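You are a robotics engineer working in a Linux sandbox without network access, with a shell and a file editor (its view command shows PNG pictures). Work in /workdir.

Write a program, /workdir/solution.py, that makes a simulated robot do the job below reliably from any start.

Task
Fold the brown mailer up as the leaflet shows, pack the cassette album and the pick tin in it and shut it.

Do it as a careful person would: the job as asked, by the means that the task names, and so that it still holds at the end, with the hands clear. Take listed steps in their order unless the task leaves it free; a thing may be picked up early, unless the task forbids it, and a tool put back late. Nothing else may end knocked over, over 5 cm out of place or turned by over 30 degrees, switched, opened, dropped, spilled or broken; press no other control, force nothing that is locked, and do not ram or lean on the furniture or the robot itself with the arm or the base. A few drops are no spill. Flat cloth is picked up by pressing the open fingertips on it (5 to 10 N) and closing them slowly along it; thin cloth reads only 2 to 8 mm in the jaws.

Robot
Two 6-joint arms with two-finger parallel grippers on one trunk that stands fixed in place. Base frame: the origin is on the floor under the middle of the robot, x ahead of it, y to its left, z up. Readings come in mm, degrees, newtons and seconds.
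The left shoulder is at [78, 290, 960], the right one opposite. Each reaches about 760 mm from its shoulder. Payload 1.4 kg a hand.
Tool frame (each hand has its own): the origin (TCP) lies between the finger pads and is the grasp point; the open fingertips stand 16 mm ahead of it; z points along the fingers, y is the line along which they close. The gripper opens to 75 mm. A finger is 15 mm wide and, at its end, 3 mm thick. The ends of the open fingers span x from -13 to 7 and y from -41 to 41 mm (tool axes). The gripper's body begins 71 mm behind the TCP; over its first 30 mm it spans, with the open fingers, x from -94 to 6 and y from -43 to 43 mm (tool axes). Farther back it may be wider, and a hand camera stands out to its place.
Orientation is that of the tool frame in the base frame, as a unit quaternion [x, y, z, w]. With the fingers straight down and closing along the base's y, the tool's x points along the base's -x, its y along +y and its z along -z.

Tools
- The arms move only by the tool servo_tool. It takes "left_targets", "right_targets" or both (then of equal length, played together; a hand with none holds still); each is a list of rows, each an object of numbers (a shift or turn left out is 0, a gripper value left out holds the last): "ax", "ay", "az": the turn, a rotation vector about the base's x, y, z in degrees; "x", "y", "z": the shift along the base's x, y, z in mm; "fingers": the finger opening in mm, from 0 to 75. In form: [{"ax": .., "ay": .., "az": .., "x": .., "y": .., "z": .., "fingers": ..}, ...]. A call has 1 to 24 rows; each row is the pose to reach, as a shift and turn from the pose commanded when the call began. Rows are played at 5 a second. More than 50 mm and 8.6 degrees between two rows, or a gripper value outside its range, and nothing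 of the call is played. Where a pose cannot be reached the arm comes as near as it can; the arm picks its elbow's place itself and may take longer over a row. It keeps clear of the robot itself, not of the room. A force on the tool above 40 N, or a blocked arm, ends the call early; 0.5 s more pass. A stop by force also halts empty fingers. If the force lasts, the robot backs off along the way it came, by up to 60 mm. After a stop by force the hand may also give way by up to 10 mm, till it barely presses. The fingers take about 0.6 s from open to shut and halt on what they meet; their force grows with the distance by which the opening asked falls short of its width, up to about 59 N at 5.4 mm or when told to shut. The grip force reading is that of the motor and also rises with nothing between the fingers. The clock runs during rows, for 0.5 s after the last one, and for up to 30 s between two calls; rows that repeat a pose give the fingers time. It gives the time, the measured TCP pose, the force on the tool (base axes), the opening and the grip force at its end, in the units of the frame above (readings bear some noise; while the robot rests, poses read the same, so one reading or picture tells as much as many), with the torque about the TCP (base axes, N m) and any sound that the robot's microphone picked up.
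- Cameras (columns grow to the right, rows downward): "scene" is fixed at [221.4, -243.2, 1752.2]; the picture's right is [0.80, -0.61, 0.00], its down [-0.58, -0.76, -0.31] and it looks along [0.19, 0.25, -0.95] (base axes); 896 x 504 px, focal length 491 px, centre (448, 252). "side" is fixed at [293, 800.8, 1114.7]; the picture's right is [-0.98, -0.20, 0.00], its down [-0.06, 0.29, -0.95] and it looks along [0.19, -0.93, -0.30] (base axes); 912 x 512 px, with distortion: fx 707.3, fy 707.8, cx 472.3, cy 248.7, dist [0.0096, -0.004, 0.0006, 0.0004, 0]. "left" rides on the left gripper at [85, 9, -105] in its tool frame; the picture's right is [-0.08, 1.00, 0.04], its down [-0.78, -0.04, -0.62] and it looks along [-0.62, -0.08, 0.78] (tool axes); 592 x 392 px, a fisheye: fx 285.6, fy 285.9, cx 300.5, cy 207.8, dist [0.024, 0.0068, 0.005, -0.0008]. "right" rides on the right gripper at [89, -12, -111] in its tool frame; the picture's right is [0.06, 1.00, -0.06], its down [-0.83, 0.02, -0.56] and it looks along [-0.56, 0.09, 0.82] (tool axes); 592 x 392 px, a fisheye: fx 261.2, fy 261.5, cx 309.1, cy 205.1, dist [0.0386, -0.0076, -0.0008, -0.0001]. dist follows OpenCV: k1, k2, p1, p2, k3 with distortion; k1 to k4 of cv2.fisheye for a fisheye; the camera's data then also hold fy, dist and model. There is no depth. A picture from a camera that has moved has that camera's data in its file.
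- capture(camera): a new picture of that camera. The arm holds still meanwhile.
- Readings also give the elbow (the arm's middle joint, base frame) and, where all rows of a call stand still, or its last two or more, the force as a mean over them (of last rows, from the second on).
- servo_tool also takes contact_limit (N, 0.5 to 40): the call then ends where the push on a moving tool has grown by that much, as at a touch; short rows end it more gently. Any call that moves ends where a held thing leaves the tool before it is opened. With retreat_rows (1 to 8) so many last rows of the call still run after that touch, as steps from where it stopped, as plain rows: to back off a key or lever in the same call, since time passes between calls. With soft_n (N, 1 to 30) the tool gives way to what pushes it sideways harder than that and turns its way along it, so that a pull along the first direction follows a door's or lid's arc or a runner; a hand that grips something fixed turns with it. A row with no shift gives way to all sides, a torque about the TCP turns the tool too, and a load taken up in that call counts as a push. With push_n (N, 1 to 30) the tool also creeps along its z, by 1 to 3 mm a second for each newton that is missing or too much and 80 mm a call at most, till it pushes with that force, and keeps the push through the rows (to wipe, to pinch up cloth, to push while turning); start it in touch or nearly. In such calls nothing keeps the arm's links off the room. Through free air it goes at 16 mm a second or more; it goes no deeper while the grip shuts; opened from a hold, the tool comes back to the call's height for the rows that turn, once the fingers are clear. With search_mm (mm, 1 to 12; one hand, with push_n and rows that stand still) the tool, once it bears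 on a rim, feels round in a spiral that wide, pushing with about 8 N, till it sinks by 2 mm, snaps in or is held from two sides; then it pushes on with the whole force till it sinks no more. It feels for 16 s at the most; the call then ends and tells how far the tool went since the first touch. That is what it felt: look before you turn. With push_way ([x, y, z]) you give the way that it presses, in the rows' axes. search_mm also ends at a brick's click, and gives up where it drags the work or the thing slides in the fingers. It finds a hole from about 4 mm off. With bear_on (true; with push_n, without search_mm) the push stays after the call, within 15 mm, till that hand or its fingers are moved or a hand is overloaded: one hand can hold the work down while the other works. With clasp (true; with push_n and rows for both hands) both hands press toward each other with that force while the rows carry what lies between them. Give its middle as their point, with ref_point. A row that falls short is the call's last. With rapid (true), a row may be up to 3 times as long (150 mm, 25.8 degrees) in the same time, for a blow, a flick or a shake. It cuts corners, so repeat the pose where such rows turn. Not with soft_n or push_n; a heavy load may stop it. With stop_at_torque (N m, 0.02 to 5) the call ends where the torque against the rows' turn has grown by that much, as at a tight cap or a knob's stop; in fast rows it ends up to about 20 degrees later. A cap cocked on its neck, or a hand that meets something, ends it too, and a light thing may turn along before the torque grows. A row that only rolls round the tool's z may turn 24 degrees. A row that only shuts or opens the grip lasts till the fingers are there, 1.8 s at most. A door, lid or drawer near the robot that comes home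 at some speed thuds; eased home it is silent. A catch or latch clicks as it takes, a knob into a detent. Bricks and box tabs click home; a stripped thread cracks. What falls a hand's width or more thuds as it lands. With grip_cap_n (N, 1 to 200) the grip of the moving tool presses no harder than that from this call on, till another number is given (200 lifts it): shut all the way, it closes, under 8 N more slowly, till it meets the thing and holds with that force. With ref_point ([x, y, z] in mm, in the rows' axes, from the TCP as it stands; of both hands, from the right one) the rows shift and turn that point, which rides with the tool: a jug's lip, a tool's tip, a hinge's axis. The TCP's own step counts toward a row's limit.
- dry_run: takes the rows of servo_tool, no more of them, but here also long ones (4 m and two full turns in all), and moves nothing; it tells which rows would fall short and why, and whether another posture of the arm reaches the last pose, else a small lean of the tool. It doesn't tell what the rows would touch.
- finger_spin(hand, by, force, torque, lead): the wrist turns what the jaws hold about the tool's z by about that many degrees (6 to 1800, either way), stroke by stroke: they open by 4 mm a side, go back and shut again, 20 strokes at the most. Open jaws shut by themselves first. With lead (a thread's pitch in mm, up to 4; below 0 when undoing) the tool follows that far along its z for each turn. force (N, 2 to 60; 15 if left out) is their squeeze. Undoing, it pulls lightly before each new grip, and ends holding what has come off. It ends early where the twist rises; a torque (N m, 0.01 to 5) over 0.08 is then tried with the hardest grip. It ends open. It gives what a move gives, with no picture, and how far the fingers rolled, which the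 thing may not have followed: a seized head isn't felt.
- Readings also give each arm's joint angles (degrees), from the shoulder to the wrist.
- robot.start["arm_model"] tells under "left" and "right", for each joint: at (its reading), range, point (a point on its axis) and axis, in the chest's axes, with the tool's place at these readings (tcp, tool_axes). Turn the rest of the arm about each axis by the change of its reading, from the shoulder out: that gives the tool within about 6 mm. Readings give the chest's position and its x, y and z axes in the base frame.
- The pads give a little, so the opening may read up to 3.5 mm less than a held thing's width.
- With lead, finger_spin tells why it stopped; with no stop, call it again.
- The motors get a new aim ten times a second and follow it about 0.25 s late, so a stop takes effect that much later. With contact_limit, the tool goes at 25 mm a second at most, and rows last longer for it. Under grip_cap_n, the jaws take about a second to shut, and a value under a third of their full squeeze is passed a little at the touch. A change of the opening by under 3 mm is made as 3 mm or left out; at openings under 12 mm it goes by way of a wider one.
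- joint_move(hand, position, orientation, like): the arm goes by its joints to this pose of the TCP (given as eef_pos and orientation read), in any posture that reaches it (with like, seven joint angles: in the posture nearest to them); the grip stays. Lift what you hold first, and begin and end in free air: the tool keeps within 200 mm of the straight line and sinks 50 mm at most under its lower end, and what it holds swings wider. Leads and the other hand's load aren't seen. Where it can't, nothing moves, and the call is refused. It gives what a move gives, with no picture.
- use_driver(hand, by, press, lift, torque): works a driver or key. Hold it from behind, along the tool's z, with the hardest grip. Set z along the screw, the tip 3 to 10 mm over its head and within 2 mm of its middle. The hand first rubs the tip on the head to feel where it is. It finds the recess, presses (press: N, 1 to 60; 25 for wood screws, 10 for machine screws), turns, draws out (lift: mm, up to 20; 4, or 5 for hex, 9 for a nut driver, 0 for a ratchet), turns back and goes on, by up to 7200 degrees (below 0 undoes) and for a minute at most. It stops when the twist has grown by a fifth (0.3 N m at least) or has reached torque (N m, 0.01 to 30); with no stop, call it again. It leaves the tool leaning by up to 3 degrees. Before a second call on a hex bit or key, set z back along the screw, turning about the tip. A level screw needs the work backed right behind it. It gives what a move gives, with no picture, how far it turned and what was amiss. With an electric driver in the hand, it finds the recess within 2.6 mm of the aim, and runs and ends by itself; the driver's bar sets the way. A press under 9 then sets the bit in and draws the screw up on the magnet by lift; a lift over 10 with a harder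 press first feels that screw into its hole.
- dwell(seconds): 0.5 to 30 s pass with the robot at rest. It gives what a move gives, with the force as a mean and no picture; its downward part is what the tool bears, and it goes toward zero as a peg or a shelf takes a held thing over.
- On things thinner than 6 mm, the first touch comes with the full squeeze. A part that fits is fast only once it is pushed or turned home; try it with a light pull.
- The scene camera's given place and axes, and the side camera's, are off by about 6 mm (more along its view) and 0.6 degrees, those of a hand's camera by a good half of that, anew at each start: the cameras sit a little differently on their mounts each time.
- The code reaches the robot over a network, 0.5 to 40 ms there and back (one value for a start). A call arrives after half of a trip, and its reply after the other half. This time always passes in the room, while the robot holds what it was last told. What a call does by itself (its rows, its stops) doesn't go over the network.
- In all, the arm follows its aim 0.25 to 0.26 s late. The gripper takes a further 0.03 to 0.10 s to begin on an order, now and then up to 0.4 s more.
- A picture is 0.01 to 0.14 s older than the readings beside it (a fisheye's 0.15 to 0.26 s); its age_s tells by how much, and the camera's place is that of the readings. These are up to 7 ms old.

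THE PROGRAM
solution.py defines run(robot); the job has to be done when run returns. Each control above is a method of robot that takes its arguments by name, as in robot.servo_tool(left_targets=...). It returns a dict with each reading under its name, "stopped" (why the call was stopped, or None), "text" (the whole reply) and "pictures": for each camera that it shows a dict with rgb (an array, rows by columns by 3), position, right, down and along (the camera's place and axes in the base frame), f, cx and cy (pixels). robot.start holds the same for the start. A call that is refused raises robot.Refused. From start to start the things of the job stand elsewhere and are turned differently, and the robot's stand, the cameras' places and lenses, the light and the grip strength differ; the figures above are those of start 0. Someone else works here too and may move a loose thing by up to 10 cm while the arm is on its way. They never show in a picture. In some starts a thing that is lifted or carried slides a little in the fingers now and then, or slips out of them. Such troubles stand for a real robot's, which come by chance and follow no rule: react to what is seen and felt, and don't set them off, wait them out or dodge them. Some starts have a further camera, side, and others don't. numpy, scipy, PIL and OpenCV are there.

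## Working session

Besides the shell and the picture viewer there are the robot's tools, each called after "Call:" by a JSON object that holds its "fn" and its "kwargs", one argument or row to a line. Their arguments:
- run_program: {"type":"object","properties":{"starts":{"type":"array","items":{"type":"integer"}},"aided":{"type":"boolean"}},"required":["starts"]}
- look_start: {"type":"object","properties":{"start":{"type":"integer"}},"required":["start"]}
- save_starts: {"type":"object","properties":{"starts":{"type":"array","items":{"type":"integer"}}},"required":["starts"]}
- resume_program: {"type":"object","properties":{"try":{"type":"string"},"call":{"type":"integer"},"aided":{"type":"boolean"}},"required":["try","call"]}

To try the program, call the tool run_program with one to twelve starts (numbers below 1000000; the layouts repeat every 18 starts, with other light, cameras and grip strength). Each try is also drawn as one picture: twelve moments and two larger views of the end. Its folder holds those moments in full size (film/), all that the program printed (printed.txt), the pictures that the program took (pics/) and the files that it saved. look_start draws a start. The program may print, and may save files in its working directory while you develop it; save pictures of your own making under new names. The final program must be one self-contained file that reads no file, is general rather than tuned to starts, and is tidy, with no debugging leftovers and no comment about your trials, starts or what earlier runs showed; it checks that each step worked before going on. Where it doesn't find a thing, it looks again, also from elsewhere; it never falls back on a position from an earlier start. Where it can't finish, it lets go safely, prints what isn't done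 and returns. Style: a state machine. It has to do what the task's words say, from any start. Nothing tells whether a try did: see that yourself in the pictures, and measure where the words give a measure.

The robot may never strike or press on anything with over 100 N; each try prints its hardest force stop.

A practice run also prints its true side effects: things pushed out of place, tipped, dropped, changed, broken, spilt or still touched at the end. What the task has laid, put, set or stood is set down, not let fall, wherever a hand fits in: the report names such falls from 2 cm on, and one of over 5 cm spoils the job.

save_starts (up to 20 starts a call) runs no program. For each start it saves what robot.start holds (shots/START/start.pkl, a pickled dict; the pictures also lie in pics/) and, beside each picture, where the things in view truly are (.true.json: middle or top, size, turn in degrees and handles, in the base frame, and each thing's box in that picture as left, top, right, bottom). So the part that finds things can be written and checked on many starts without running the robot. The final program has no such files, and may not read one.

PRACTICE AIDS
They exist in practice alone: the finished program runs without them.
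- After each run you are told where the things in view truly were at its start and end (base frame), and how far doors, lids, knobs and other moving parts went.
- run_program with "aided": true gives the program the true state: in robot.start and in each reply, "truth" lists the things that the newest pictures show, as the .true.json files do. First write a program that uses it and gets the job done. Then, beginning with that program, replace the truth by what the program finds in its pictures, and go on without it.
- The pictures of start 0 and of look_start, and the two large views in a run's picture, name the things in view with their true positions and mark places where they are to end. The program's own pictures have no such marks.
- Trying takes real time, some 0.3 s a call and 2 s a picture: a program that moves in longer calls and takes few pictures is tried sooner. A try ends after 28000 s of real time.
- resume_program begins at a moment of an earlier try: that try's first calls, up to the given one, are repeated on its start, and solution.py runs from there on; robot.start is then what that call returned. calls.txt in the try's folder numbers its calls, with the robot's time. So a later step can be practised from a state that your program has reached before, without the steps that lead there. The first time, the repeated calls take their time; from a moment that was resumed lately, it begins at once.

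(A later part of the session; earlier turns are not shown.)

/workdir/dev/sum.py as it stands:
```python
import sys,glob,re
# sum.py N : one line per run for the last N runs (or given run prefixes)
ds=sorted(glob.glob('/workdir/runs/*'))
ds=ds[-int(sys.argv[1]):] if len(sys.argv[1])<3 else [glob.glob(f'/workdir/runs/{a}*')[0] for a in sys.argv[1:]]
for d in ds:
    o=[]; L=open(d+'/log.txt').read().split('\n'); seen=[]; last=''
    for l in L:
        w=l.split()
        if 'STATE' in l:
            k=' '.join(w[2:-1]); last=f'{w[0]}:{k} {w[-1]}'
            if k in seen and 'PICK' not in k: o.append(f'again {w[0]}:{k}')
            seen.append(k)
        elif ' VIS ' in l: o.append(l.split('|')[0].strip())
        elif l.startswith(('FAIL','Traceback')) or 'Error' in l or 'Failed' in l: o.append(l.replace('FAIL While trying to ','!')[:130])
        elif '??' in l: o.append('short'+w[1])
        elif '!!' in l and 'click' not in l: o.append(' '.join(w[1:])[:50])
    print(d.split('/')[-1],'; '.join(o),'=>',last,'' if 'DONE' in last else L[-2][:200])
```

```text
truly, at the start (base frame, mm): brown mailer middle [417.0, -45.0, 744.0], turned -89.0 degrees; cassette album middle [451.0, 272.0, 779.0], turned -82.0 degrees; brown mailer inside top [421.0, -45.0, 745.0], turned -89.0 degrees; pick tin middle [508.0, -384.0, 751.0], turned -33.0 degrees; brown mailer left front ear middle [330.0, 76.0, 744.0], turned to -0.0 degrees (shut 90.0, open 0.0); brown mailer left wall top middle [416.0, 119.0, 744.0], turned to 0.0 degrees (shut 90.0, open 0.0); brown mailer left outer wall middle [416.0, 85.0, 744.0], turned to -0.0 degrees (shut 90.0, open 0.0); brown mailer left inner wall middle [415.0, 152.0, 744.0], turned to 0.0 degrees (shut 90.0, open 0.0); brown mailer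 front wall middle [330.0, -45.0, 744.0], turned to 0.0 degrees (shut 90.0, open 0.0); brown mailer left back ear middle [503.0, 77.0, 744.0], turned to 0.0 degrees (shut 90.0, open 0.0); brown mailer back wall middle [505.0, -44.0, 744.0], turned to -0.0 degrees (shut 90.0, open 0.0); brown mailer right inner wall middle [419.0, -242.0, 744.0], turned to 0.0 degrees (shut 90.0, open 0.0); brown mailer right front ear middle [332.0, -167.0, 744.0], turned to -0.0 degrees (shut 90.0, open 0.0); brown mailer left lid wing middle [592.0, 67.0, 744.0], turned to 0.0 degrees (shut 90.0, open 0.0); brown mailer right wall top middle [419.0, -209.0, 744.0], turned to 0.0 degrees (shut 90.0, open 0.0); brown mailer right outer wall middle [418.0, -175.0, 744.0], turned to -0.0 degrees (shut 90.0, open 0.0)
truly, at the end (base frame, mm): brown mailer middle [396.0, -5.0, 744.0], turned -87.0 degrees; cassette album middle [406.0, -11.0, 754.0], turned 89.0 degrees; brown mailer inside top [399.0, -5.0, 745.0], turned -87.0 degrees; pick tin middle [397.0, -8.0, 771.0], turned 3.0 degrees; brown mailer right wall top middle [400.0, -102.0, 805.0], turned to 79.6 degrees (shut 90.0, open 0.0); brown mailer right front ear middle [368.0, -103.0, 773.0], turned to 89.5 degrees (shut 90.0, open 0.0); brown mailer left wall top middle [391.0, 91.0, 805.0], turned to 79.8 degrees (shut 90.0, open 0.0); brown mailer right outer wall middle [400.0, -105.0, 774.0], turned to 89.6 degrees (shut 90.0, open 0.0); brown mailer left front ear middle [359.0, 89.0, 773.0], turned to 89.5 degrees (shut 90.0, open 0.0); brown mailer left outer wall middle [391.0, 94.0, 774.0], turned to 89.6 degrees (shut 90.0, open 0.0); brown mailer right inner wall middle [400.0, -98.0, 776.0], turned to 99.6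 degrees (shut 90.0, open 0.0); brown mailer right lid wing middle [400.0, -93.0, 780.0], turned to 90.6 degrees (shut 90.0, open 0.0); brown mailer left inner wall middle [391.0, 87.0, 776.0], turned to 99.4 degrees (shut 90.0, open 0.0); brown mailer left lid wing middle [391.0, 83.0, 780.0], turned to 89.0 degrees (shut 90.0, open 0.0); brown mailer right back ear middle [431.0, -100.0, 772.0], turned to 89.5 degrees (shut 90.0, open 0.0); brown mailer left back ear middle [422.0, 92.0, 772.0], turned to 89.5 degrees (shut 90.0, open 0.0)
truly, parts that move: brown mailer left front ear turns from 90 (shut) to 0 (open) degrees: -0 at the start, -27.9 to 158.1 on the way, 89.5 at the end; brown mailer left wall top turns from 90 (shut) to 0 (open) degrees: 0 at the start, 0 to 100.4 on the way, 79.8 at the end; brown mailer left outer wall turns from 90 (shut) to 0 (open) degrees: -0 at the start, -0 to 90.4 on the way, 89.6 at the end; brown mailer left inner wall turns from 90 (shut) to 0 (open) degrees: 0 at the start, -2.1 to 107.6 on the way, 99.4 at the end; brown mailer front wall turns from 90 (shut) to 0 (open) degrees: 0 at the start, 0 to 147 on the way, 89.2 at the end; brown mailer left back ear turns from 90 (shut) to 0 (open) degrees: 0 at the start, -0.8 to 151.3 on the way, 89.5 at the end; brown mailer back wall turns from 90 (shut) to 0 (open) degrees: -0 at the start, -0 to 142 on the way, 91.2 at the end; brown mailer right inner wall turns from 90 (shut) to 0 (open) degrees: 0 at the start, -1.8 to 110.9 on the way, 99.6 at the end

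start 66: the program ran to its end; ended at 874 s after 411 calls; force stops 0; side effects: none; picture: runs/113_start66/film.png
truly, at the start (base frame, mm): brown mailer middle [365.0, -18.0, 747.0], turned -63.0 degrees; cassette album middle [418.0, 287.0, 783.0], turned -118.0 degrees; brown mailer inside top [368.0, -16.0, 748.0], turned -63.0 degrees; pick tin middle [489.0, -366.0, 753.0], turned -22.0 degrees; brown mailer left outer wall middle [308.0, 94.0, 747.0], turned to -0.0 degrees (shut 90.0, open 0.0); brown mailer left wall top middle [293.0, 124.0, 747.0], turned to 0.0 degrees (shut 90.0, open 0.0); brown mailer left front ear middle [232.0, 46.0, 747.0], turned to -0.0 degrees (shut 90.0, open 0.0); brown mailer left inner wall middle [278.0, 154.0, 747.0], turned to 0.0 degrees (shut 90.0, open 0.0); brown mailer left back ear middle [391.0, 127.0, 747.0], turned to 0.0 degrees (shut 90.0, open 0.0); brown mailer front wall middle [284.0, -59.0, 747.0], turned to 0.0 degrees (shut 90.0, open 0.0); brown mailer back wall middle [446.0, 23.0, 747.0], turned to -0.0 degrees (shut 90.0, open 0.0); brown mailer left lid wing middle [479.0, 158.0, 747.0], turned to 0.0 degrees (shut 90.0, open 0.0); brown mailer right front ear middle [338.0, -163.0, 747.0], turned to -0.0 degrees (shut 90.0, open 0.0); brown mailer lid middle [525.0, 64.0, 747.0], turned to -0.0 degrees (shut 90.0, open 0.0); brown mailer right outer wall middle [421.0, -129.0, 747.0], turned to -0.0 degrees (shut 90.0, open 0.0); brown mailer right back ear middle [497.0, -82.0, 747.0], turned to 0.0 degrees (shut 90.0, open 0.0)
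truly, at the end (base frame, mm): brown mailer middle [407.0, 4.0, 747.0], turned -89.0 degrees; cassette album middle [422.0, 5.0, 757.0], turned 90.0 degrees; brown mailer inside top [411.0, 4.0, 748.0], turned -89.0 degrees; pick tin middle [416.0, 7.0, 773.0], turned 1.0 degrees; brown mailer left wall top middle [406.0, 95.0, 809.0], turned to 80.5 degrees (shut 90.0, open 0.0); brown mailer left front ear middle [372.0, 95.0, 776.0], turned to 89.5 degrees (shut 90.0, open 0.0); brown mailer left outer wall middle [406.0, 98.0, 778.0], turned to 89.6 degrees (shut 90.0, open 0.0); brown mailer right wall top middle [408.0, -87.0, 809.0], turned to 79.8 degrees (shut 90.0, open 0.0); brown mailer left inner wall middle [406.0, 91.0, 779.0], turned to 98.7 degrees (shut 90.0, open 0.0); brown mailer right front ear middle [374.0, -87.0, 776.0], turned to 89.5 degrees (shut 90.0, open 0.0); brown mailer left lid wing middle [406.0, 87.0, 783.0], turned to 89.0 degrees (shut 90.0, open 0.0); brown mailer right outer wall middle [408.0, -90.0, 778.0], turned to 89.6 degrees (shut 90.0, open 0.0); snare drum second tension screw middle [581.0, 540.0, 709.0], turned to -0.0 degrees (shut 0.0, open 360.0); brown mailer left back ear middle [439.0, 95.0, 775.0], turned to 89.5 degrees (shut 90.0, open 0.0); brown mailer right inner wall middle [408.0, -83.0, 779.0], turned to 99.4 degrees (shut 90.0, open 0.0); brown mailer right lid wing middle [408.0, -79.0, 783.0], turned to 89.5 degrees (shut 90.0, open 0.0)
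truly, parts that move: brown mailer left outer wall turns from 90 (shut) to 0 (open) degrees: -0 at the start, -0 to 90.4 on the way, 89.6 at the end; brown mailer left wall top turns from 90 (shut) to 0 (open) degrees: 0 at the start, 0 to 100.4 on the way, 80.5 at the end; brown mailer left front ear turns from 90 (shut) to 0 (open) degrees: -0 at the start, -28.4 to 155.4 on the way, 89.5 at the end; brown mailer left inner wall turns from 90 (shut) to 0 (open) degrees: 0 at the start, -3.1 to 109.9 on the way, 98.7 at the end; brown mailer left back ear turns from 90 (shut) to 0 (open) degrees: 0 at the start, -7.9 to 148.9 on the way, 89.5 at the end; brown mailer front wall turns from 90 (shut) to 0 (open) degrees: 0 at the start, 0 to 147.2 on the way, 89.2 at the end; brown mailer back wall turns from 90 (shut) to 0 (open) degrees: -0 at the start, -0 to 144 on the way, 91.2 at the end; brown mailer left lid wing turns from 90 (shut) to 0 (open) degrees: 0 at the start, 0 to 165.3 on the way, 89 at the end

start 67: the program ran to its end; ended at 893 s after 418 calls; force stops 0; side effects: none; picture: runs/113_start67/film.png
truly, at the start (base frame, mm): brown mailer middle [437.0, 77.0, 744.0], turned -89.0 degrees; cassette album middle [494.0, 377.0, 777.0], turned -79.0 degrees; brown mailer inside top [441.0, 77.0, 745.0], turned -89.0 degrees; pick tin middle [520.0, -260.0, 751.0], turned 12.0 degrees; brown mailer left front ear middle [351.0, 199.0, 744.0], turned to -0.0 degrees (shut 90.0, open 0.0); brown mailer left outer wall middle [434.0, 208.0, 744.0], turned to -0.0 degrees (shut 90.0, open 0.0); brown mailer front wall middle [353.0, 75.0, 744.0], turned to 0.0 degrees (shut 90.0, open 0.0); brown mailer left wall top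 middle [433.0, 240.0, 744.0], turned to 0.0 degrees (shut 90.0, open 0.0); brown mailer left inner wall middle [432.0, 271.0, 744.0], turned to 0.0 degrees (shut 90.0, open 0.0); brown mailer left back ear middle [516.0, 203.0, 744.0], turned to 0.0 degrees (shut 90.0, open 0.0); brown mailer back wall middle [521.0, 79.0, 744.0], turned to -0.0 degrees (shut 90.0, open 0.0); brown mailer right front ear middle [357.0, -49.0, 744.0], turned to -0.0 degrees (shut 90.0, open 0.0); brown mailer right outer wall middle [440.0, -54.0, 744.0], turned to -0.0 degrees (shut 90.0, open 0.0); brown mailer left lid wing middle [601.0, 194.0, 744.0], turned to 0.0 degrees (shut 90.0, open 0.0); brown mailer lid middle [603.0, 81.0, 744.0], turned to -0.0 degrees (shut 90.0, open 0.0); brown mailer right wall top middle [441.0, -86.0, 744.0], turned to 0.0 degrees (shut 90.0, open 0.0)
truly, at the end (base frame, mm): brown mailer middle [415.0, 3.0, 744.0], turned -92.0 degrees; cassette album middle [427.0, 2.0, 754.0], turned -92.0 degrees; brown mailer inside top [418.0, 3.0, 745.0], turned -92.0 degrees; pick tin middle [417.0, 2.0, 771.0], turned -2.0 degrees; brown mailer left wall top middle [417.0, 102.0, 801.0], turned to 80.2 degrees (shut 90.0, open 0.0); brown mailer left front ear middle [386.0, 103.0, 771.0], turned to 89.5 degrees (shut 90.0, open 0.0); brown mailer right wall top middle [412.0, -97.0, 801.0], turned to 80.6 degrees (shut 90.0, open 0.0); brown mailer right front ear middle [381.0, -96.0, 771.0], turned to 89.5 degrees (shut 90.0, open 0.0); brown mailer left outer wall middle [418.0, 106.0, 772.0], turned to 89.6 degrees (shut 90.0, open 0.0); brown mailer right outer wall middle [412.0, -100.0, 772.0], turned to 89.6 degrees (shut 90.0, open 0.0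); brown mailer left inner wall middle [417.0, 99.0, 774.0], turned to 99.0 degrees (shut 90.0, open 0.0); brown mailer left lid wing middle [418.0, 95.0, 777.0], turned to 88.9 degrees (shut 90.0, open 0.0); brown mailer right inner wall middle [412.0, -93.0, 774.0], turned to 98.6 degrees (shut 90.0, open 0.0); brown mailer right lid wing middle [413.0, -89.0, 777.0], turned to 88.9 degrees (shut 90.0, open 0.0); brown mailer left back ear middle [448.0, 102.0, 770.0], turned to 89.5 degrees (shut 90.0, open 0.0); brown mailer right back ear middle [442.0, -97.0, 770.0], turned to 89.5 degrees (shut 90.0, open 0.0)
truly, parts that move: brown mailer left front ear turns from 90 (shut) to 0 (open) degrees: -0 at the start, -18.2 to 151.2 on the way, 89.5 at the end; brown mailer left outer wall turns from 90 (shut) to 0 (open) degrees: -0 at the start, -0 to 90.5 on the way, 89.6 at the end; brown mailer front wall turns from 90 (shut) to 0 (open) degrees: 0 at the start, 0 to 142.9 on the way, 89.3 at the end; brown mailer left wall top turns from 90 (shut) to 0 (open) degrees: 0 at the start, 0 to 101.4 on the way, 80.2 at the end; brown mailer left inner wall turns from 90 (shut) to 0 (open) degrees: 0 at the start, -3.3 to 108.7 on the way, 99 at the end; brown mailer left back ear turns from 90 (shut) to 0 (open) degrees: 0 at the start, -4.1 to 149.2 on the way, 89.5 at the end; brown mailer back wall turns from 90 (shut) to 0 (open) degrees: -0 at the start, -0 to 142.3 on the way, 91 at the end; brown mailer right front ear turns from 90 (shut) to 0 (open) degrees: -0 at the start, -18.2 to 153.8 on the way, 89.5 at the end

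start 59: the program ran to its end; ended at 932 s after 456 calls; force stops 0; side effects: none; picture: runs/113_start59/film.png
truly, at the start (base frame, mm): brown mailer middle [297.0, -27.0, 747.0], turned -103.0 degrees; cassette album middle [426.0, 261.0, 780.0], turned -85.0 degrees; brown mailer inside top [301.0, -28.0, 749.0], turned -103.0 degrees; pick tin middle [357.0, -467.0, 754.0], turned -48.0 degrees; brown mailer right wall top middle [263.0, -178.0, 747.0], turned to 0.0 degrees (shut 90.0, open 0.0); brown mailer right outer wall middle [269.0, -148.0, 747.0], turned to 0.0 degrees (shut 90.0, open 0.0); brown mailer right inner wall middle [256.0, -207.0, 747.0], turned to 0.0 degrees (shut 90.0, open 0.0); brown mailer right back ear middle [358.0, -166.0, 747.0], turned to 0.0 degrees (shut 90.0, open 0.0); brown mailer left front ear middle [235.0, 113.0, 747.0], turned to -0.0 degrees (shut 90.0, open 0.0); brown mailer left outer wall middle [324.0, 95.0, 747.0], turned to 0.0 degrees (shut 90.0, open 0.0); brown mailer left wall top middle [330.0, 125.0, 747.0], turned to 0.0 degrees (shut 90.0, open 0.0); brown mailer front wall middle [207.0, -7.0, 747.0], turned to 0.0 degrees (shut 90.0, open 0.0); brown mailer left inner wall middle [337.0, 154.0, 747.0], turned to 0.0 degrees (shut 90.0, open 0.0); brown mailer right front ear middle [182.0, -126.0, 747.0], turned to -0.0 degrees (shut 90.0, open 0.0); brown mailer back wall middle [386.0, -47.0, 747.0], turned to -0.0 degrees (shut 90.0, open 0.0); brown mailer right lid wing middle [452.0, -170.0, 747.0], turned to 0.0 degrees (shut 90.0, open 0.0)
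truly, at the end (base frame, mm): brown mailer middle [413.0, -3.0, 747.0], turned -90.0 degrees; cassette album middle [436.0, -4.0, 758.0], turned -90.0 degrees; brown mailer inside top [417.0, -3.0, 749.0], turned -90.0 degrees; pick tin middle [422.0, -5.0, 775.0], turned 91.0 degrees; brown mailer right wall top middle [413.0, -98.0, 802.0], turned to 79.8 degrees (shut 90.0, open 0.0); brown mailer right outer wall middle [413.0, -101.0, 774.0], turned to 89.6 degrees (shut 90.0, open 0.0); brown mailer left wall top middle [412.0, 91.0, 802.0], turned to 80.0 degrees (shut 90.0, open 0.0); brown mailer left front ear middle [375.0, 91.0, 773.0], turned to 89.6 degrees (shut 90.0, open 0.0); brown mailer right inner wall middle [413.0, -94.0, 776.0], turned to 99.4 degrees (shut 90.0, open 0.0); brown mailer right lid wing middle [413.0, -90.0, 779.0], turned to 88.9 degrees (shut 90.0, open 0.0); brown mailer left outer wall middle [412.0, 94.0, 774.0], turned to 89.6 degrees (shut 90.0, open 0.0); brown mailer left inner wall middle [412.0, 87.0, 776.0], turned to 99.1 degrees (shut 90.0, open 0.0); brown mailer right back ear middle [449.0, -98.0, 772.0], turned to 89.6 degrees (shut 90.0, open 0.0); brown mailer left lid wing middle [412.0, 83.0, 779.0], turned to 88.9 degrees (shut 90.0, open 0.0); brown mailer left back ear middle [448.0, 91.0, 772.0], turned to 89.6 degrees (shut 90.0, open 0.0); snare drum second tension screw middle [632.0, 470.0, 709.0], turned to -0.0 degrees (shut 0.0, open 360.0)
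truly, parts that move: brown mailer right wall top turns from 90 (shut) to 0 (open) degrees: 0 at the start, 0 to 101.8 on the way, 79.8 at the end; brown mailer right outer wall turns from 90 (shut) to 0 (open) degrees: 0 at the start, 0 to 90.9 on the way, 89.6 at the end; brown mailer right inner wall turns from 90 (shut) to 0 (open) degrees: 0 at the start, -3.1 to 109 on the way, 99.4 at the end; brown mailer right back ear turns from 90 (shut) to 0 (open) degrees: 0 at the start, -18.2 to 151.2 on the way, 89.6 at the end; brown mailer left front ear turns from 90 (shut) to 0 (open) degrees: -0 at the start, -24.1 to 156.5 on the way, 89.6 at the end; brown mailer left outer wall turns from 90 (shut) to 0 (open) degrees: 0 at the start, 0 to 90.6 on the way, 89.6 at the end; brown mailer left wall top turns from 90 (shut) to 0 (open) degrees: 0 at the start, 0 to 102.8 on the way, 80 at the end; brown mailer front wall turns from 90 (shut) to 0 (open) degrees: 0 at the start, 0 to 145 on the way, 89.2 at the end

start 64: the program ran to its end; ended at 877 s after 406 calls; force stops 0; side effects: none; picture: runs/113_start64/film.png
truly, at the start (base frame, mm): brown mailer middle [448.0, 128.0, 739.0], turned -91.0 degrees; cassette album middle [489.0, 434.0, 770.0], turned -74.0 degrees; brown mailer inside top [452.0, 128.0, 740.0], turned -91.0 degrees; pick tin middle [594.0, -239.0, 745.0], turned -95.0 degrees; brown mailer right front ear middle [364.0, 9.0, 739.0], turned to -0.0 degrees (shut 90.0, open 0.0); brown mailer right inner wall middle [443.0, -65.0, 739.0], turned to 0.0 degrees (shut 90.0, open 0.0); brown mailer right wall top middle [444.0, -33.0, 739.0], turned to 0.0 degrees (shut 90.0, open 0.0); brown mailer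 right outer wall middle [445.0, -1.0, 739.0], turned to -0.0 degrees (shut 90.0, open 0.0); brown mailer right back ear middle [526.0, 5.0, 739.0], turned to 0.0 degrees (shut 90.0, open 0.0); brown mailer front wall middle [366.0, 130.0, 739.0], turned to 0.0 degrees (shut 90.0, open 0.0); brown mailer back wall middle [530.0, 126.0, 739.0], turned to -0.0 degrees (shut 90.0, open 0.0); brown mailer right lid wing middle [609.0, 14.0, 739.0], turned to 0.0 degrees (shut 90.0, open 0.0); brown mailer left front ear middle [370.0, 250.0, 739.0], turned to -0.0 degrees (shut 90.0, open 0.0); brown mailer left inner wall middle [453.0, 320.0, 739.0], turned to 0.0 degrees (shut 90.0, open 0.0); brown mailer lid middle [611.0, 124.0, 739.0], turned to -0.0 degrees (shut 90.0, open 0.0); brown mailer left wall top middle [452.0, 289.0, 739.0], turned to 0.0 degrees (shut 90.0, open 0.0)
truly, at the end (base frame, mm): brown mailer middle [419.0, 4.0, 739.0], turned -99.0 degrees; cassette album middle [489.0, 434.0, 770.0], turned -74.0 degrees; brown mailer inside top [423.0, 4.0, 740.0], turned -99.0 degrees; pick tin middle [531.0, -335.0, 745.0], turned 179.0 degrees; brown mailer left inner wall middle [450.0, 194.0, 740.0], turned to 0.2 degrees (shut 90.0, open 0.0); brown mailer right wall top middle [398.0, -129.0, 787.0], turned to 48.2 degrees (shut 90.0, open 0.0); brown mailer left wall top middle [445.0, 163.0, 739.0], turned to 0.2 degrees (shut 90.0, open 0.0); brown mailer right inner wall middle [402.0, -102.0, 798.0], turned to 63.6 degrees (shut 90.0, open 0.0); brown mailer right lid wing middle [468.0, -113.0, 848.0], turned to 26.1 degrees (shut 90.0, open 0.0); brown mailer right outer wall middle [401.0, -112.0, 761.0], turned to 51.7 degrees (shut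 90.0, open 0.0); brown mailer left front ear middle [397.0, 108.0, 772.0], turned to 86.7 degrees (shut 90.0, open 0.0); brown mailer right front ear middle [365.0, -88.0, 772.0], turned to 82.4 degrees (shut 90.0, open 0.0); brown mailer left outer wall middle [440.0, 132.0, 739.0], turned to 0.8 degrees (shut 90.0, open 0.0); brown mailer right back ear middle [438.0, -100.0, 770.0], turned to 82.6 degrees (shut 90.0, open 0.0); brown mailer left lid wing middle [511.0, 101.0, 847.0], turned to 0.1 degrees (shut 90.0, open 0.0); brown mailer left back ear middle [471.0, 100.0, 770.0], turned to 77.3 degrees (shut 90.0, open 0.0)
truly, parts that move: brown mailer right front ear turns from 90 (shut) to 0 (open) degrees: -0 at the start, -0 to 146.9 on the way, 82.4 at the end; brown mailer right inner wall turns from 90 (shut) to 0 (open) degrees: 0 at the start, -3.1 to 119 on the way, 63.6 at the end; brown mailer right wall top turns from 90 (shut) to 0 (open) degrees: 0 at the start, -0.5 to 103.7 on the way, 48.2 at the end; brown mailer right outer wall turns from 90 (shut) to 0 (open) degrees: -0 at the start, -0 to 90.4 on the way, 51.7 at the end; brown mailer right back ear turns from 90 (shut) to 0 (open) degrees: 0 at the start, -14.2 to 147 on the way, 82.6 at the end; brown mailer front wall turns from 90 (shut) to 0 (open) degrees: 0 at the start, 0 to 129.2 on the way, 73.3 at the end; brown mailer back wall turns from 90 (shut) to 0 (open) degrees: -0 at the start, -0 to 141.6 on the way, 79.2 at the end; brown mailer right lid wing turns from 90 (shut) to 0 (open) degrees: 0 at the start, 0 to 69.8 on the way, 26.1 at the end

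start 65: the program ran to its end; ended at 811 s after 387 calls; force stops 0; side effects: none; picture: runs/113_start65/film.png
truly, at the start (base frame, mm): brown mailer middle [304.0, 9.0, 733.0], turned -63.0 degrees; cassette album middle [381.0, 329.0, 765.0], turned -91.0 degrees; brown mailer inside top [308.0, 10.0, 735.0], turned -63.0 degrees; pick tin middle [459.0, -310.0, 739.0], turned 56.0 degrees; brown mailer right front ear middle [283.0, -130.0, 733.0], turned to -0.0 degrees (shut 90.0, open 0.0); brown mailer right outer wall middle [358.0, -100.0, 733.0], turned to -0.0 degrees (shut 90.0, open 0.0); brown mailer right wall top middle [372.0, -127.0, 733.0], turned to 0.0 degrees (shut 90.0, open 0.0); brown mailer right inner wall middle [385.0, -154.0, 733.0], turned to 0.0 degrees (shut 90.0, open 0.0); brown mailer front wall middle [231.0, -28.0, 733.0], turned to 0.0 degrees (shut 90.0, open 0.0); brown mailer right back ear middle [429.0, -58.0, 733.0], turned to 0.0 degrees (shut 90.0, open 0.0); brown mailer left back ear middle [326.0, 148.0, 733.0], turned to 0.0 degrees (shut 90.0, open 0.0); brown mailer left outer wall middle [250.0, 117.0, 733.0], turned to -0.0 degrees (shut 90.0, open 0.0); brown mailer back wall middle [378.0, 46.0, 733.0], turned to -0.0 degrees (shut 90.0, open 0.0); brown mailer left wall top middle [237.0, 144.0, 733.0], turned to 0.0 degrees (shut 90.0, open 0.0); brown mailer left inner wall middle [223.0, 171.0, 733.0], turned to 0.0 degrees (shut 90.0, open 0.0); brown mailer left lid wing middle [406.0, 173.0, 733.0], turned to 0.0 degrees (shut 90.0, open 0.0)
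truly, at the end (base frame, mm): brown mailer middle [409.0, 14.0, 733.0], turned -88.0 degrees; cassette album middle [425.0, 10.0, 742.0], turned 92.0 degrees; brown mailer inside top [413.0, 14.0, 735.0], turned -88.0 degrees; pick tin middle [415.0, 13.0, 758.0], turned 2.0 degrees; brown mailer left wall top middle [406.0, 104.0, 788.0], turned to 79.9 degrees (shut 90.0, open 0.0); brown mailer left outer wall middle [406.0, 107.0, 760.0], turned to 89.6 degrees (shut 90.0, open 0.0); brown mailer left inner wall middle [407.0, 100.0, 762.0], turned to 99.3 degrees (shut 90.0, open 0.0); brown mailer left lid wing middle [407.0, 96.0, 765.0], turned to 88.9 degrees (shut 90.0, open 0.0); brown mailer right wall top middle [412.0, -77.0, 788.0], turned to 80.6 degrees (shut 90.0, open 0.0); brown mailer right front ear middle [381.0, -78.0, 759.0], turned to 89.5 degrees (shut 90.0, open 0.0); brown mailer left back ear middle [437.0, 105.0, 758.0], turned to 89.5 degrees (shut 90.0, open 0.0); brown mailer right outer wall middle [412.0, -80.0, 760.0], turned to 89.6 degrees (shut 90.0, open 0.0); brown mailer right inner wall middle [412.0, -73.0, 762.0], turned to 98.5 degrees (shut 90.0, open 0.0); snare drum second tension screw middle [574.0, 558.0, 695.0], turned to -0.0 degrees (shut 0.0, open 360.0); brown mailer right lid wing middle [412.0, -69.0, 765.0], turned to 88.9 degrees (shut 90.0, open 0.0); brown mailer right back ear middle [443.0, -76.0, 758.0], turned to 89.5 degrees (shut 90.0, open 0.0)
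truly, parts that move: brown mailer right front ear turns from 90 (shut) to 0 (open) degrees: -0 at the start, -24.6 to 155.1 on the way, 89.5 at the end; brown mailer right outer wall turns from 90 (shut) to 0 (open) degrees: -0 at the start, -0 to 90.5 on the way, 89.6 at the end; brown mailer right wall top turns from 90 (shut) to 0 (open) degrees: 0 at the start, 0 to 105.4 on the way, 80.6 at the end; brown mailer right inner wall turns from 90 (shut) to 0 (open) degrees: 0 at the start, -3.5 to 108.8 on the way, 98.5 at the end; brown mailer front wall turns from 90 (shut) to 0 (open) degrees: 0 at the start, 0 to 145.1 on the way, 89.1 at the end; brown mailer right back ear turns from 90 (shut) to 0 (open) degrees: 0 at the start, -13.5 to 151 on the way, 89.5 at the end; brown mailer left back ear turns from 90 (shut) to 0 (open) degrees: 0 at the start, -0.8 to 151 on the way, 89.5 at the end; brown mailer left outer wall turns from 90 (shut) to 0 (open) degrees: -0 at the start, -0 to 90.6 on the way, 89.6 at the end

start 71: the program ran to its end; ended at 909 s after 403 calls; force stops 0; side effects: none; picture: runs/113_start71/film.png
truly, at the start (base frame, mm): brown mailer middle [342.0, -113.0, 746.0], turned -89.0 degrees; cassette album middle [436.0, 191.0, 781.0], turned -86.0 degrees; brown mailer inside top [346.0, -113.0, 747.0], turned -89.0 degrees; pick tin middle [390.0, -486.0, 752.0], turned -106.0 degrees; brown mailer left front ear middle [250.0, 3.0, 746.0], turned to -0.0 degrees (shut 90.0, open 0.0); brown mailer left wall top middle [340.0, 45.0, 746.0], turned to 0.0 degrees (shut 90.0, open 0.0); brown mailer left inner wall middle [340.0, 78.0, 746.0], turned to 0.0 degrees (shut 90.0, open 0.0); brown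 mailer left outer wall middle [340.0, 11.0, 746.0], turned to -0.0 degrees (shut 90.0, open 0.0); brown mailer front wall middle [251.0, -114.0, 746.0], turned to 0.0 degrees (shut 90.0, open 0.0); brown mailer left back ear middle [431.0, 6.0, 746.0], turned to 0.0 degrees (shut 90.0, open 0.0); brown mailer back wall middle [434.0, -112.0, 746.0], turned to -0.0 degrees (shut 90.0, open 0.0); brown mailer left lid wing middle [523.0, -6.0, 746.0], turned to 0.0 degrees (shut 90.0, open 0.0); brown mailer right front ear middle [253.0, -232.0, 746.0], turned to -0.0 degrees (shut 90.0, open 0.0); brown mailer right inner wall middle [345.0, -304.0, 746.0], turned to 0.0 degrees (shut 90.0, open 0.0); brown mailer right outer wall middle [344.0, -238.0, 746.0], turned to -0.0 degrees (shut 90.0, open 0.0); brown mailer lid middle [524.0, -111.0, 746.0], turned to -0.0 degrees (shut 90.0, open 0.0)
truly, at the end (base frame, mm): brown mailer middle [404.0, -22.0, 746.0], turned -88.0 degrees; cassette album middle [421.0, -20.0, 756.0], turned -86.0 degrees; brown mailer inside top [408.0, -22.0, 747.0], turned -88.0 degrees; pick tin middle [409.0, -23.0, 772.0], turned 3.0 degrees; brown mailer right wall top middle [407.0, -113.0, 807.0], turned to 80.7 degrees (shut 90.0, open 0.0); brown mailer right front ear middle [372.0, -114.0, 775.0], turned to 89.5 degrees (shut 90.0, open 0.0); brown mailer right outer wall middle [407.0, -116.0, 776.0], turned to 89.6 degrees (shut 90.0, open 0.0); brown mailer right inner wall middle [407.0, -109.0, 778.0], turned to 98.5 degrees (shut 90.0, open 0.0); brown mailer right lid wing middle [407.0, -105.0, 782.0], turned to 89.0 degrees (shut 90.0, open 0.0); snare drum first tension screw middle [525.0, 606.0, 708.0], turned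 to -0.0 degrees (shut 0.0, open 360.0); brown mailer right back ear middle [441.0, -111.0, 775.0], turned to 89.6 degrees (shut 90.0, open 0.0); brown mailer left wall top middle [401.0, 69.0, 807.0], turned to 79.9 degrees (shut 90.0, open 0.0); brown mailer left front ear middle [367.0, 68.0, 775.0], turned to 89.5 degrees (shut 90.0, open 0.0); brown mailer left outer wall middle [401.0, 72.0, 776.0], turned to 89.6 degrees (shut 90.0, open 0.0); hi-hat stand top cymbal middle [242.0, 817.0, 866.0], slid to -0.0 (shut 0.0, open 28.0); snare drum second tension screw middle [618.0, 430.0, 708.0], turned to -0.0 degrees (shut 0.0, open 360.0)
truly, parts that move: brown mailer left front ear turns from 90 (shut) to 0 (open) degrees: -0 at the start, -19.6 to 157.6 on the way, 89.5 at the end; brown mailer left wall top turns from 90 (shut) to 0 (open) degrees: 0 at the start, 0 to 104.3 on the way, 79.9 at the end; brown mailer left inner wall turns from 90 (shut) to 0 (open) degrees: 0 at the start, -3.5 to 109.5 on the way, 99.4 at the end; brown mailer left outer wall turns from 90 (shut) to 0 (open) degrees: -0 at the start, -0 to 90.5 on the way, 89.6 at the end; brown mailer front wall turns from 90 (shut) to 0 (open) degrees: 0 at the start, 0 to 143.5 on the way, 89.3 at the end; brown mailer left back ear turns from 90 (shut) to 0 (open) degrees: 0 at the start, -5.4 to 150.5 on the way, 89.6 at the end; brown mailer back wall turns from 90 (shut) to 0 (open) degrees: -0 at the start, -0 to 144.2 on the way, 90.7 at the end; brown mailer left lid wing turns from 90 (shut) to 0 (open) degrees: 0 at the start, 0 to 164.7 on the way, 89 at the end

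start 57: the program ran to its end; ended at 819 s after 384 calls; force stops 0; side effects: none; picture: runs/113_start57/film.png
truly, at the start (base frame, mm): brown mailer middle [350.0, 1.0, 741.0], turned -86.0 degrees; cassette album middle [410.0, 318.0, 773.0], turned -92.0 degrees; brown mailer inside top [353.0, 1.0, 742.0], turned -86.0 degrees; pick tin middle [463.0, -319.0, 747.0], turned 129.0 degrees; brown mailer left outer wall middle [342.0, 130.0, 741.0], turned to -0.0 degrees (shut 90.0, open 0.0); brown mailer left front ear middle [260.0, 118.0, 741.0], turned to -0.0 degrees (shut 90.0, open 0.0); brown mailer left wall top middle [340.0, 161.0, 741.0], turned to 0.0 degrees (shut 90.0, open 0.0); brown mailer left inner wall middle [338.0, 191.0, 741.0], turned to 0.0 degrees (shut 90.0, open 0.0); brown mailer left back ear middle [424.0, 128.0, 741.0], turned to 0.0 degrees (shut 90.0, open 0.0); brown mailer front wall middle [267.0, -4.0, 741.0], turned to 0.0 degrees (shut 90.0, open 0.0); brown mailer back wall middle [433.0, 6.0, 741.0], turned to -0.0 degrees (shut 90.0, open 0.0); brown mailer right front ear middle [275.0, -126.0, 741.0], turned to -0.0 degrees (shut 90.0, open 0.0); brown mailer left lid wing middle [509.0, 121.0, 741.0], turned to 0.0 degrees (shut 90.0, open 0.0); brown mailer right outer wall middle [358.0, -127.0, 741.0], turned to -0.0 degrees (shut 90.0, open 0.0); brown mailer right wall top middle [360.0, -158.0, 741.0], turned to 0.0 degrees (shut 90.0, open 0.0); brown mailer right inner wall middle [362.0, -189.0, 741.0], turned to 0.0 degrees (shut 90.0, open 0.0)
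truly, at the end (base frame, mm): brown mailer middle [403.0, 0.0, 741.0], turned -89.0 degrees; cassette album middle [409.0, -2.0, 751.0], turned -87.0 degrees; brown mailer inside top [407.0, 0.0, 742.0], turned -89.0 degrees; pick tin middle [410.0, 2.0, 768.0], turned -180.0 degrees; brown mailer right wall top middle [405.0, -97.0, 797.0], turned to 79.7 degrees (shut 90.0, open 0.0); brown mailer right front ear middle [374.0, -98.0, 767.0], turned to 89.5 degrees (shut 90.0, open 0.0); brown mailer left wall top middle [400.0, 98.0, 797.0], turned to 79.9 degrees (shut 90.0, open 0.0); brown mailer right outer wall middle [406.0, -101.0, 769.0], turned to 89.6 degrees (shut 90.0, open 0.0); brown mailer left front ear middle [369.0, 97.0, 767.0], turned to 89.5 degrees (shut 90.0, open 0.0); brown mailer right inner wall middle [405.0, -94.0, 770.0], turned to 99.4 degrees (shut 90.0, open 0.0); brown mailer right lid wing middle [406.0, -90.0, 774.0], turned to 88.9 degrees (shut 90.0, open 0.0); brown mailer left outer wall middle [400.0, 101.0, 769.0], turned to 89.6 degrees (shut 90.0, open 0.0); brown mailer left inner wall middle [401.0, 94.0, 770.0], turned to 99.3 degrees (shut 90.0, open 0.0); brown mailer left lid wing middle [401.0, 90.0, 774.0], turned to 88.9 degrees (shut 90.0, open 0.0); brown mailer right back ear middle [436.0, -96.0, 767.0], turned to 89.5 degrees (shut 90.0, open 0.0); brown mailer left back ear middle [431.0, 99.0, 767.0], turned to 89.5 degrees (shut 90.0, open 0.0)
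truly, parts that move: brown mailer left outer wall turns from 90 (shut) to 0 (open) degrees: -0 at the start, -0 to 90.6 on the way, 89.6 at the end; brown mailer left front ear turns from 90 (shut) to 0 (open) degrees: -0 at the start, -24.4 to 157.9 on the way, 89.5 at the end; brown mailer left wall top turns from 90 (shut) to 0 (open) degrees: 0 at the start, 0 to 102.6 on the way, 79.9 at the end; brown mailer left inner wall turns from 90 (shut) to 0 (open) degrees: 0 at the start, -3.4 to 109.8 on the way, 99.3 at the end; brown mailer left back ear turns from 90 (shut) to 0 (open) degrees: 0 at the start, -0.9 to 149.9 on the way, 89.5 at the end; brown mailer front wall turns from 90 (shut) to 0 (open) degrees: 0 at the start, 0 to 145.2 on the way, 89.2 at the end; brown mailer back wall turns from 90 (shut) to 0 (open) degrees: -0 at the start, -0 to 141.5 on the way, 91.2 at the end; brown mailer right front ear turns from 90 (shut) to 0 (open) degrees: -0 at the start, -24.4 to 154.2 on the way, 89.5 at the end

start 68: the program ran to its end; ended at 856 s after 400 calls; force stops 0; side effects: none; picture: runs/113_start68/film.png
truly, at the start (base frame, mm): brown mailer middle [300.0, -60.0, 748.0], turned -86.0 degrees; cassette album middle [384.0, 245.0, 783.0], turned -103.0 degrees; brown mailer inside top [304.0, -60.0, 749.0], turned -86.0 degrees; pick tin middle [343.0, -424.0, 754.0], turned 67.0 degrees; brown mailer right wall top middle [311.0, -225.0, 748.0], turned to 0.0 degrees (shut 90.0, open 0.0); brown mailer right inner wall middle [313.0, -257.0, 748.0], turned to 0.0 degrees (shut 90.0, open 0.0); brown mailer right outer wall middle [309.0, -192.0, 748.0], turned to -0.0 degrees (shut 90.0, open 0.0);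 brown mailer right back ear middle [396.0, -180.0, 748.0], turned to 0.0 degrees (shut 90.0, open 0.0); brown mailer right front ear middle [221.0, -191.0, 748.0], turned to -0.0 degrees (shut 90.0, open 0.0); brown mailer left outer wall middle [292.0, 73.0, 748.0], turned to -0.0 degrees (shut 90.0, open 0.0); brown mailer left front ear middle [205.0, 60.0, 748.0], turned to -0.0 degrees (shut 90.0, open 0.0); brown mailer left wall top middle [290.0, 105.0, 748.0], turned to 0.0 degrees (shut 90.0, open 0.0); brown mailer left inner wall middle [288.0, 138.0, 748.0], turned to 0.0 degrees (shut 90.0, open 0.0); brown mailer right lid wing middle [485.0, -162.0, 748.0], turned to 0.0 degrees (shut 90.0, open 0.0); brown mailer left back ear middle [380.0, 72.0, 748.0], turned to 0.0 degrees (shut 90.0, open 0.0); brown mailer front wall middle [212.0, -65.0, 748.0], turned to 0.0 degrees (shut 90.0, open 0.0)
truly, at the end (base frame, mm): brown mailer middle [403.0, -7.0, 748.0], turned -90.0 degrees; cassette album middle [423.0, 0.0, 758.0], turned 90.0 degrees; brown mailer inside top [407.0, -7.0, 749.0], turned -90.0 degrees; pick tin middle [409.0, -4.0, 773.0], turned 179.0 degrees; brown mailer right wall top middle [402.0, -107.0, 807.0], turned to 80.0 degrees (shut 90.0, open 0.0); brown mailer right front ear middle [369.0, -106.0, 776.0], turned to 89.5 degrees (shut 90.0, open 0.0); brown mailer left wall top middle [403.0, 93.0, 807.0], turned to 79.9 degrees (shut 90.0, open 0.0); brown mailer right outer wall middle [402.0, -110.0, 777.0], turned to 89.6 degrees (shut 90.0, open 0.0); brown mailer left front ear middle [370.0, 93.0, 776.0], turned to 89.5 degrees (shut 90.0, open 0.0); brown mailer right inner wall middle [402.0, -103.0, 779.0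], turned to 99.2 degrees (shut 90.0, open 0.0); brown mailer right lid wing middle [402.0, -99.0, 783.0], turned to 89.0 degrees (shut 90.0, open 0.0); brown mailer left outer wall middle [403.0, 97.0, 777.0], turned to 89.6 degrees (shut 90.0, open 0.0); brown mailer left inner wall middle [403.0, 89.0, 779.0], turned to 99.3 degrees (shut 90.0, open 0.0); snare drum second tension screw middle [588.0, 481.0, 710.0], turned to -0.0 degrees (shut 0.0, open 360.0); brown mailer right back ear middle [435.0, -107.0, 775.0], turned to 89.5 degrees (shut 90.0, open 0.0); brown mailer left lid wing middle [403.0, 85.0, 783.0], turned to 90.3 degrees (shut 90.0, open 0.0)
truly, parts that move: brown mailer right wall top turns from 90 (shut) to 0 (open) degrees: 0 at the start, 0 to 102.3 on the way, 80 at the end; brown mailer right inner wall turns from 90 (shut) to 0 (open) degrees: 0 at the start, -2.1 to 110.1 on the way, 99.2 at the end; brown mailer right outer wall turns from 90 (shut) to 0 (open) degrees: -0 at the start, -0 to 90.6 on the way, 89.6 at the end; brown mailer right back ear turns from 90 (shut) to 0 (open) degrees: 0 at the start, -18.8 to 154.5 on the way, 89.5 at the end; brown mailer right front ear turns from 90 (shut) to 0 (open) degrees: -0 at the start, -27.8 to 150.8 on the way, 89.5 at the end; brown mailer left outer wall turns from 90 (shut) to 0 (open) degrees: -0 at the start, -0 to 90.5 on the way, 89.6 at the end; brown mailer left front ear turns from 90 (shut) to 0 (open) degrees: -0 at the start, -27.8 to 156.1 on the way, 89.5 at the end; brown mailer left wall top turns from 90 (shut) to 0 (open) degrees: 0 at the start, -0.5 to 100.5 on the way, 79.9 at the end
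```

```bash
cd /workdir && python3 dev/sum.py 12 | cut -c1-900; python3 -m dev.sq 113
```

```text
113_start55 short212 => 375:DONE t=785 
113_start56 again 67:HOOK_WING; again 251:LOCK_SIDE right => 442:DONE t=916 
113_start57  => 382:DONE t=806 
113_start59 again 56:HOOK_WING; 209 VIS 74 e(4 -1 0) rwt:10/-0; again 209:HOOK_SIDE right; 213 VIS 62 e(4 -1 0) rwt:9/-0; !pick up the tin: the tin is not where it should be; again 343:FIND_THINGS; short357; short358; short360; short361; short362; short363; short364; short365; short366 => 454:DONE t=919 
113_start60 !pick up the tin: the tin is not where it should be; again 40:FIND_THINGS; again 69:HOOK_WING; 187 VIS 87 e(-2 -1 0) rwt:-8/-0; 195 VIS 89 e(-1 -1 0) rwt:-8/-0; 392 stopped in row 14 (left hand): the held thing ; !shut the lid: the fingers didn't get astride the tuck flap; again 394:RECOVER; short397; short398; again 405:SHUT_LID left => 429:DONE t=894 
113_start63 281 VIS 49 e(4 0 0) lbe:75/85 => 401:DONE t=847 
113_start64 44 VIS 27 e(0 0 0) T:15/0; 54 VIS 37 e(0 2 -1) T:20/0; 69 VIS 64 e(-1 2 0) T:20/0; 73 VIS 62 e(-2 2 0) T:15/0; 90 VIS 77 e(-2 1 0) lfe:63/1; 104 VIS 62 e(-2 1 0) lfe:59/1; 116 VIS 46 e(0 0 0) F:80/73; again 191:HOOK_SIDE right; 243 VIS 50 e(1 -1 0) F:82/73; again 243:LOCK_SIDE right; 280 VIS 60 e(1 0 0) rwt:60/48 riw:54/63; again 280:LOCK_SIDE right; 288 VIS 74 e(1 0 -1) rwt:58/48 riw:53/63; 292 VIS 76 e(0 -1 0) rwt:59/48 riw:52/63; 296 VIS 74 e(0 0 0) rwt:59/48 riw:52/63; 323 VIS 57 e(0 -1 0) F:84/73 rwt:59/48 riw:54/62; again 323:LOCK_SIDE right; 331 VIS 69 e(1 0 0) rwt:58/48 riw:53/62; 335 VIS 76 e(0 0 0) rwt:58/48 riw:51/62; 339 VIS 75 e(0 0 0) rwt:58/48 riw:51/62; 366 VIS 62 e(0 -1 0) rwt:56/48; again 366:LOCK_SIDE right; 374 VIS 72 e(0 0 -1) rwt:57/48 riw:55/62; 403 VIS 62 e(1 0 0) rwt:59/48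; again 403:LOCK_SIDE right; FAIL Could not roll the right side wall into its sl
113_start65 again 27:FIND_THINGS; short76; short77; short370 => 385:DONE t=798 
113_start66 again 58:HOOK_WING; again 98:LIFT_LID; 256 VIS 69 e(0 1 1) rlw:32/19 => 409:DONE t=862 
113_start67 again 68:HOOK_WING => 416:DONE t=880 
113_start68 again 246:HOOK_SIDE left; 273 VIS 53 e(5 2 0) lbe:73/87; 382 stopped in row 6 (left hand): the held thing l; 386 stopped in row 1 (left hand): the held thing l => 398:DONE t=843 
113_start71 again 57:HOOK_WING; 253 VIS 59 e(5 -1 0) lbe:87/73; 257 VIS 41 e(4 -1 0) lbe:87/73; 269 VIS 50 e(4 -1 0) lbe:87/73 => 401:DONE t=896 
113_start55 h61 bel B90.7 L-4.0 T65 true B90.7 L-4.9 T62 | r39/51 L-0 T116 r36/51 L2 T134
113_start56 h56 bel B90.9 L-5.5 T63 true B90.8 L-5.9 T62 | r37/47 L-2 T114 r32/47 L1 T133
113_start57 h56 bel B90.9 L-3.6 T62 true B90.7 L-4.8 T62 | r41/47 L-2 T116 r33/47 L1 T133
113_start59 h55 bel B90.7 L-6.5 T65 true B90.7 L-7.1 T64 | r37/46 L-3 T111 r35/46 L-0 T135
113_start60 h57 bel B90.5 L-3.3 T64 true B90.7 L-4.7 T63 | r52/47 L-11 T83 r52/47 L-11 T74
113_start63 h62 bel B90.7 L-4.0 T65 true B90.8 L-5.3 T63 | r38/51 L-0 T116 r36/51 L1 T137
113_start65 h55 bel B90.7 L-5.9 T64 true B90.7 L-7.3 T62 | r40/46 L-4 T117 r34/46 L-2 T132
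113_start66 h62 bel B90.9 L-6.3 T66 true B90.7 L-6.8 T64 | r38/52 L-3 T113 r34/52 L1 T130
113_start67 h58 bel B91.0 L-4.3 T64 true B90.7 L-4.8 T62 | r38/48 L-1 T115 r34/48 L3 T132
113_start68 h60 bel B90.7 L-5.5 T64 true B90.8 L-6.4 T63 | r42/50 L-4 T112 r40/50 L-2 T138
113_start71 h62 bel B90.9 L-4.3 T65 true B90.8 L-4.9 T63 | r41/51 L-2 T118 r36/51 L1 T137
```

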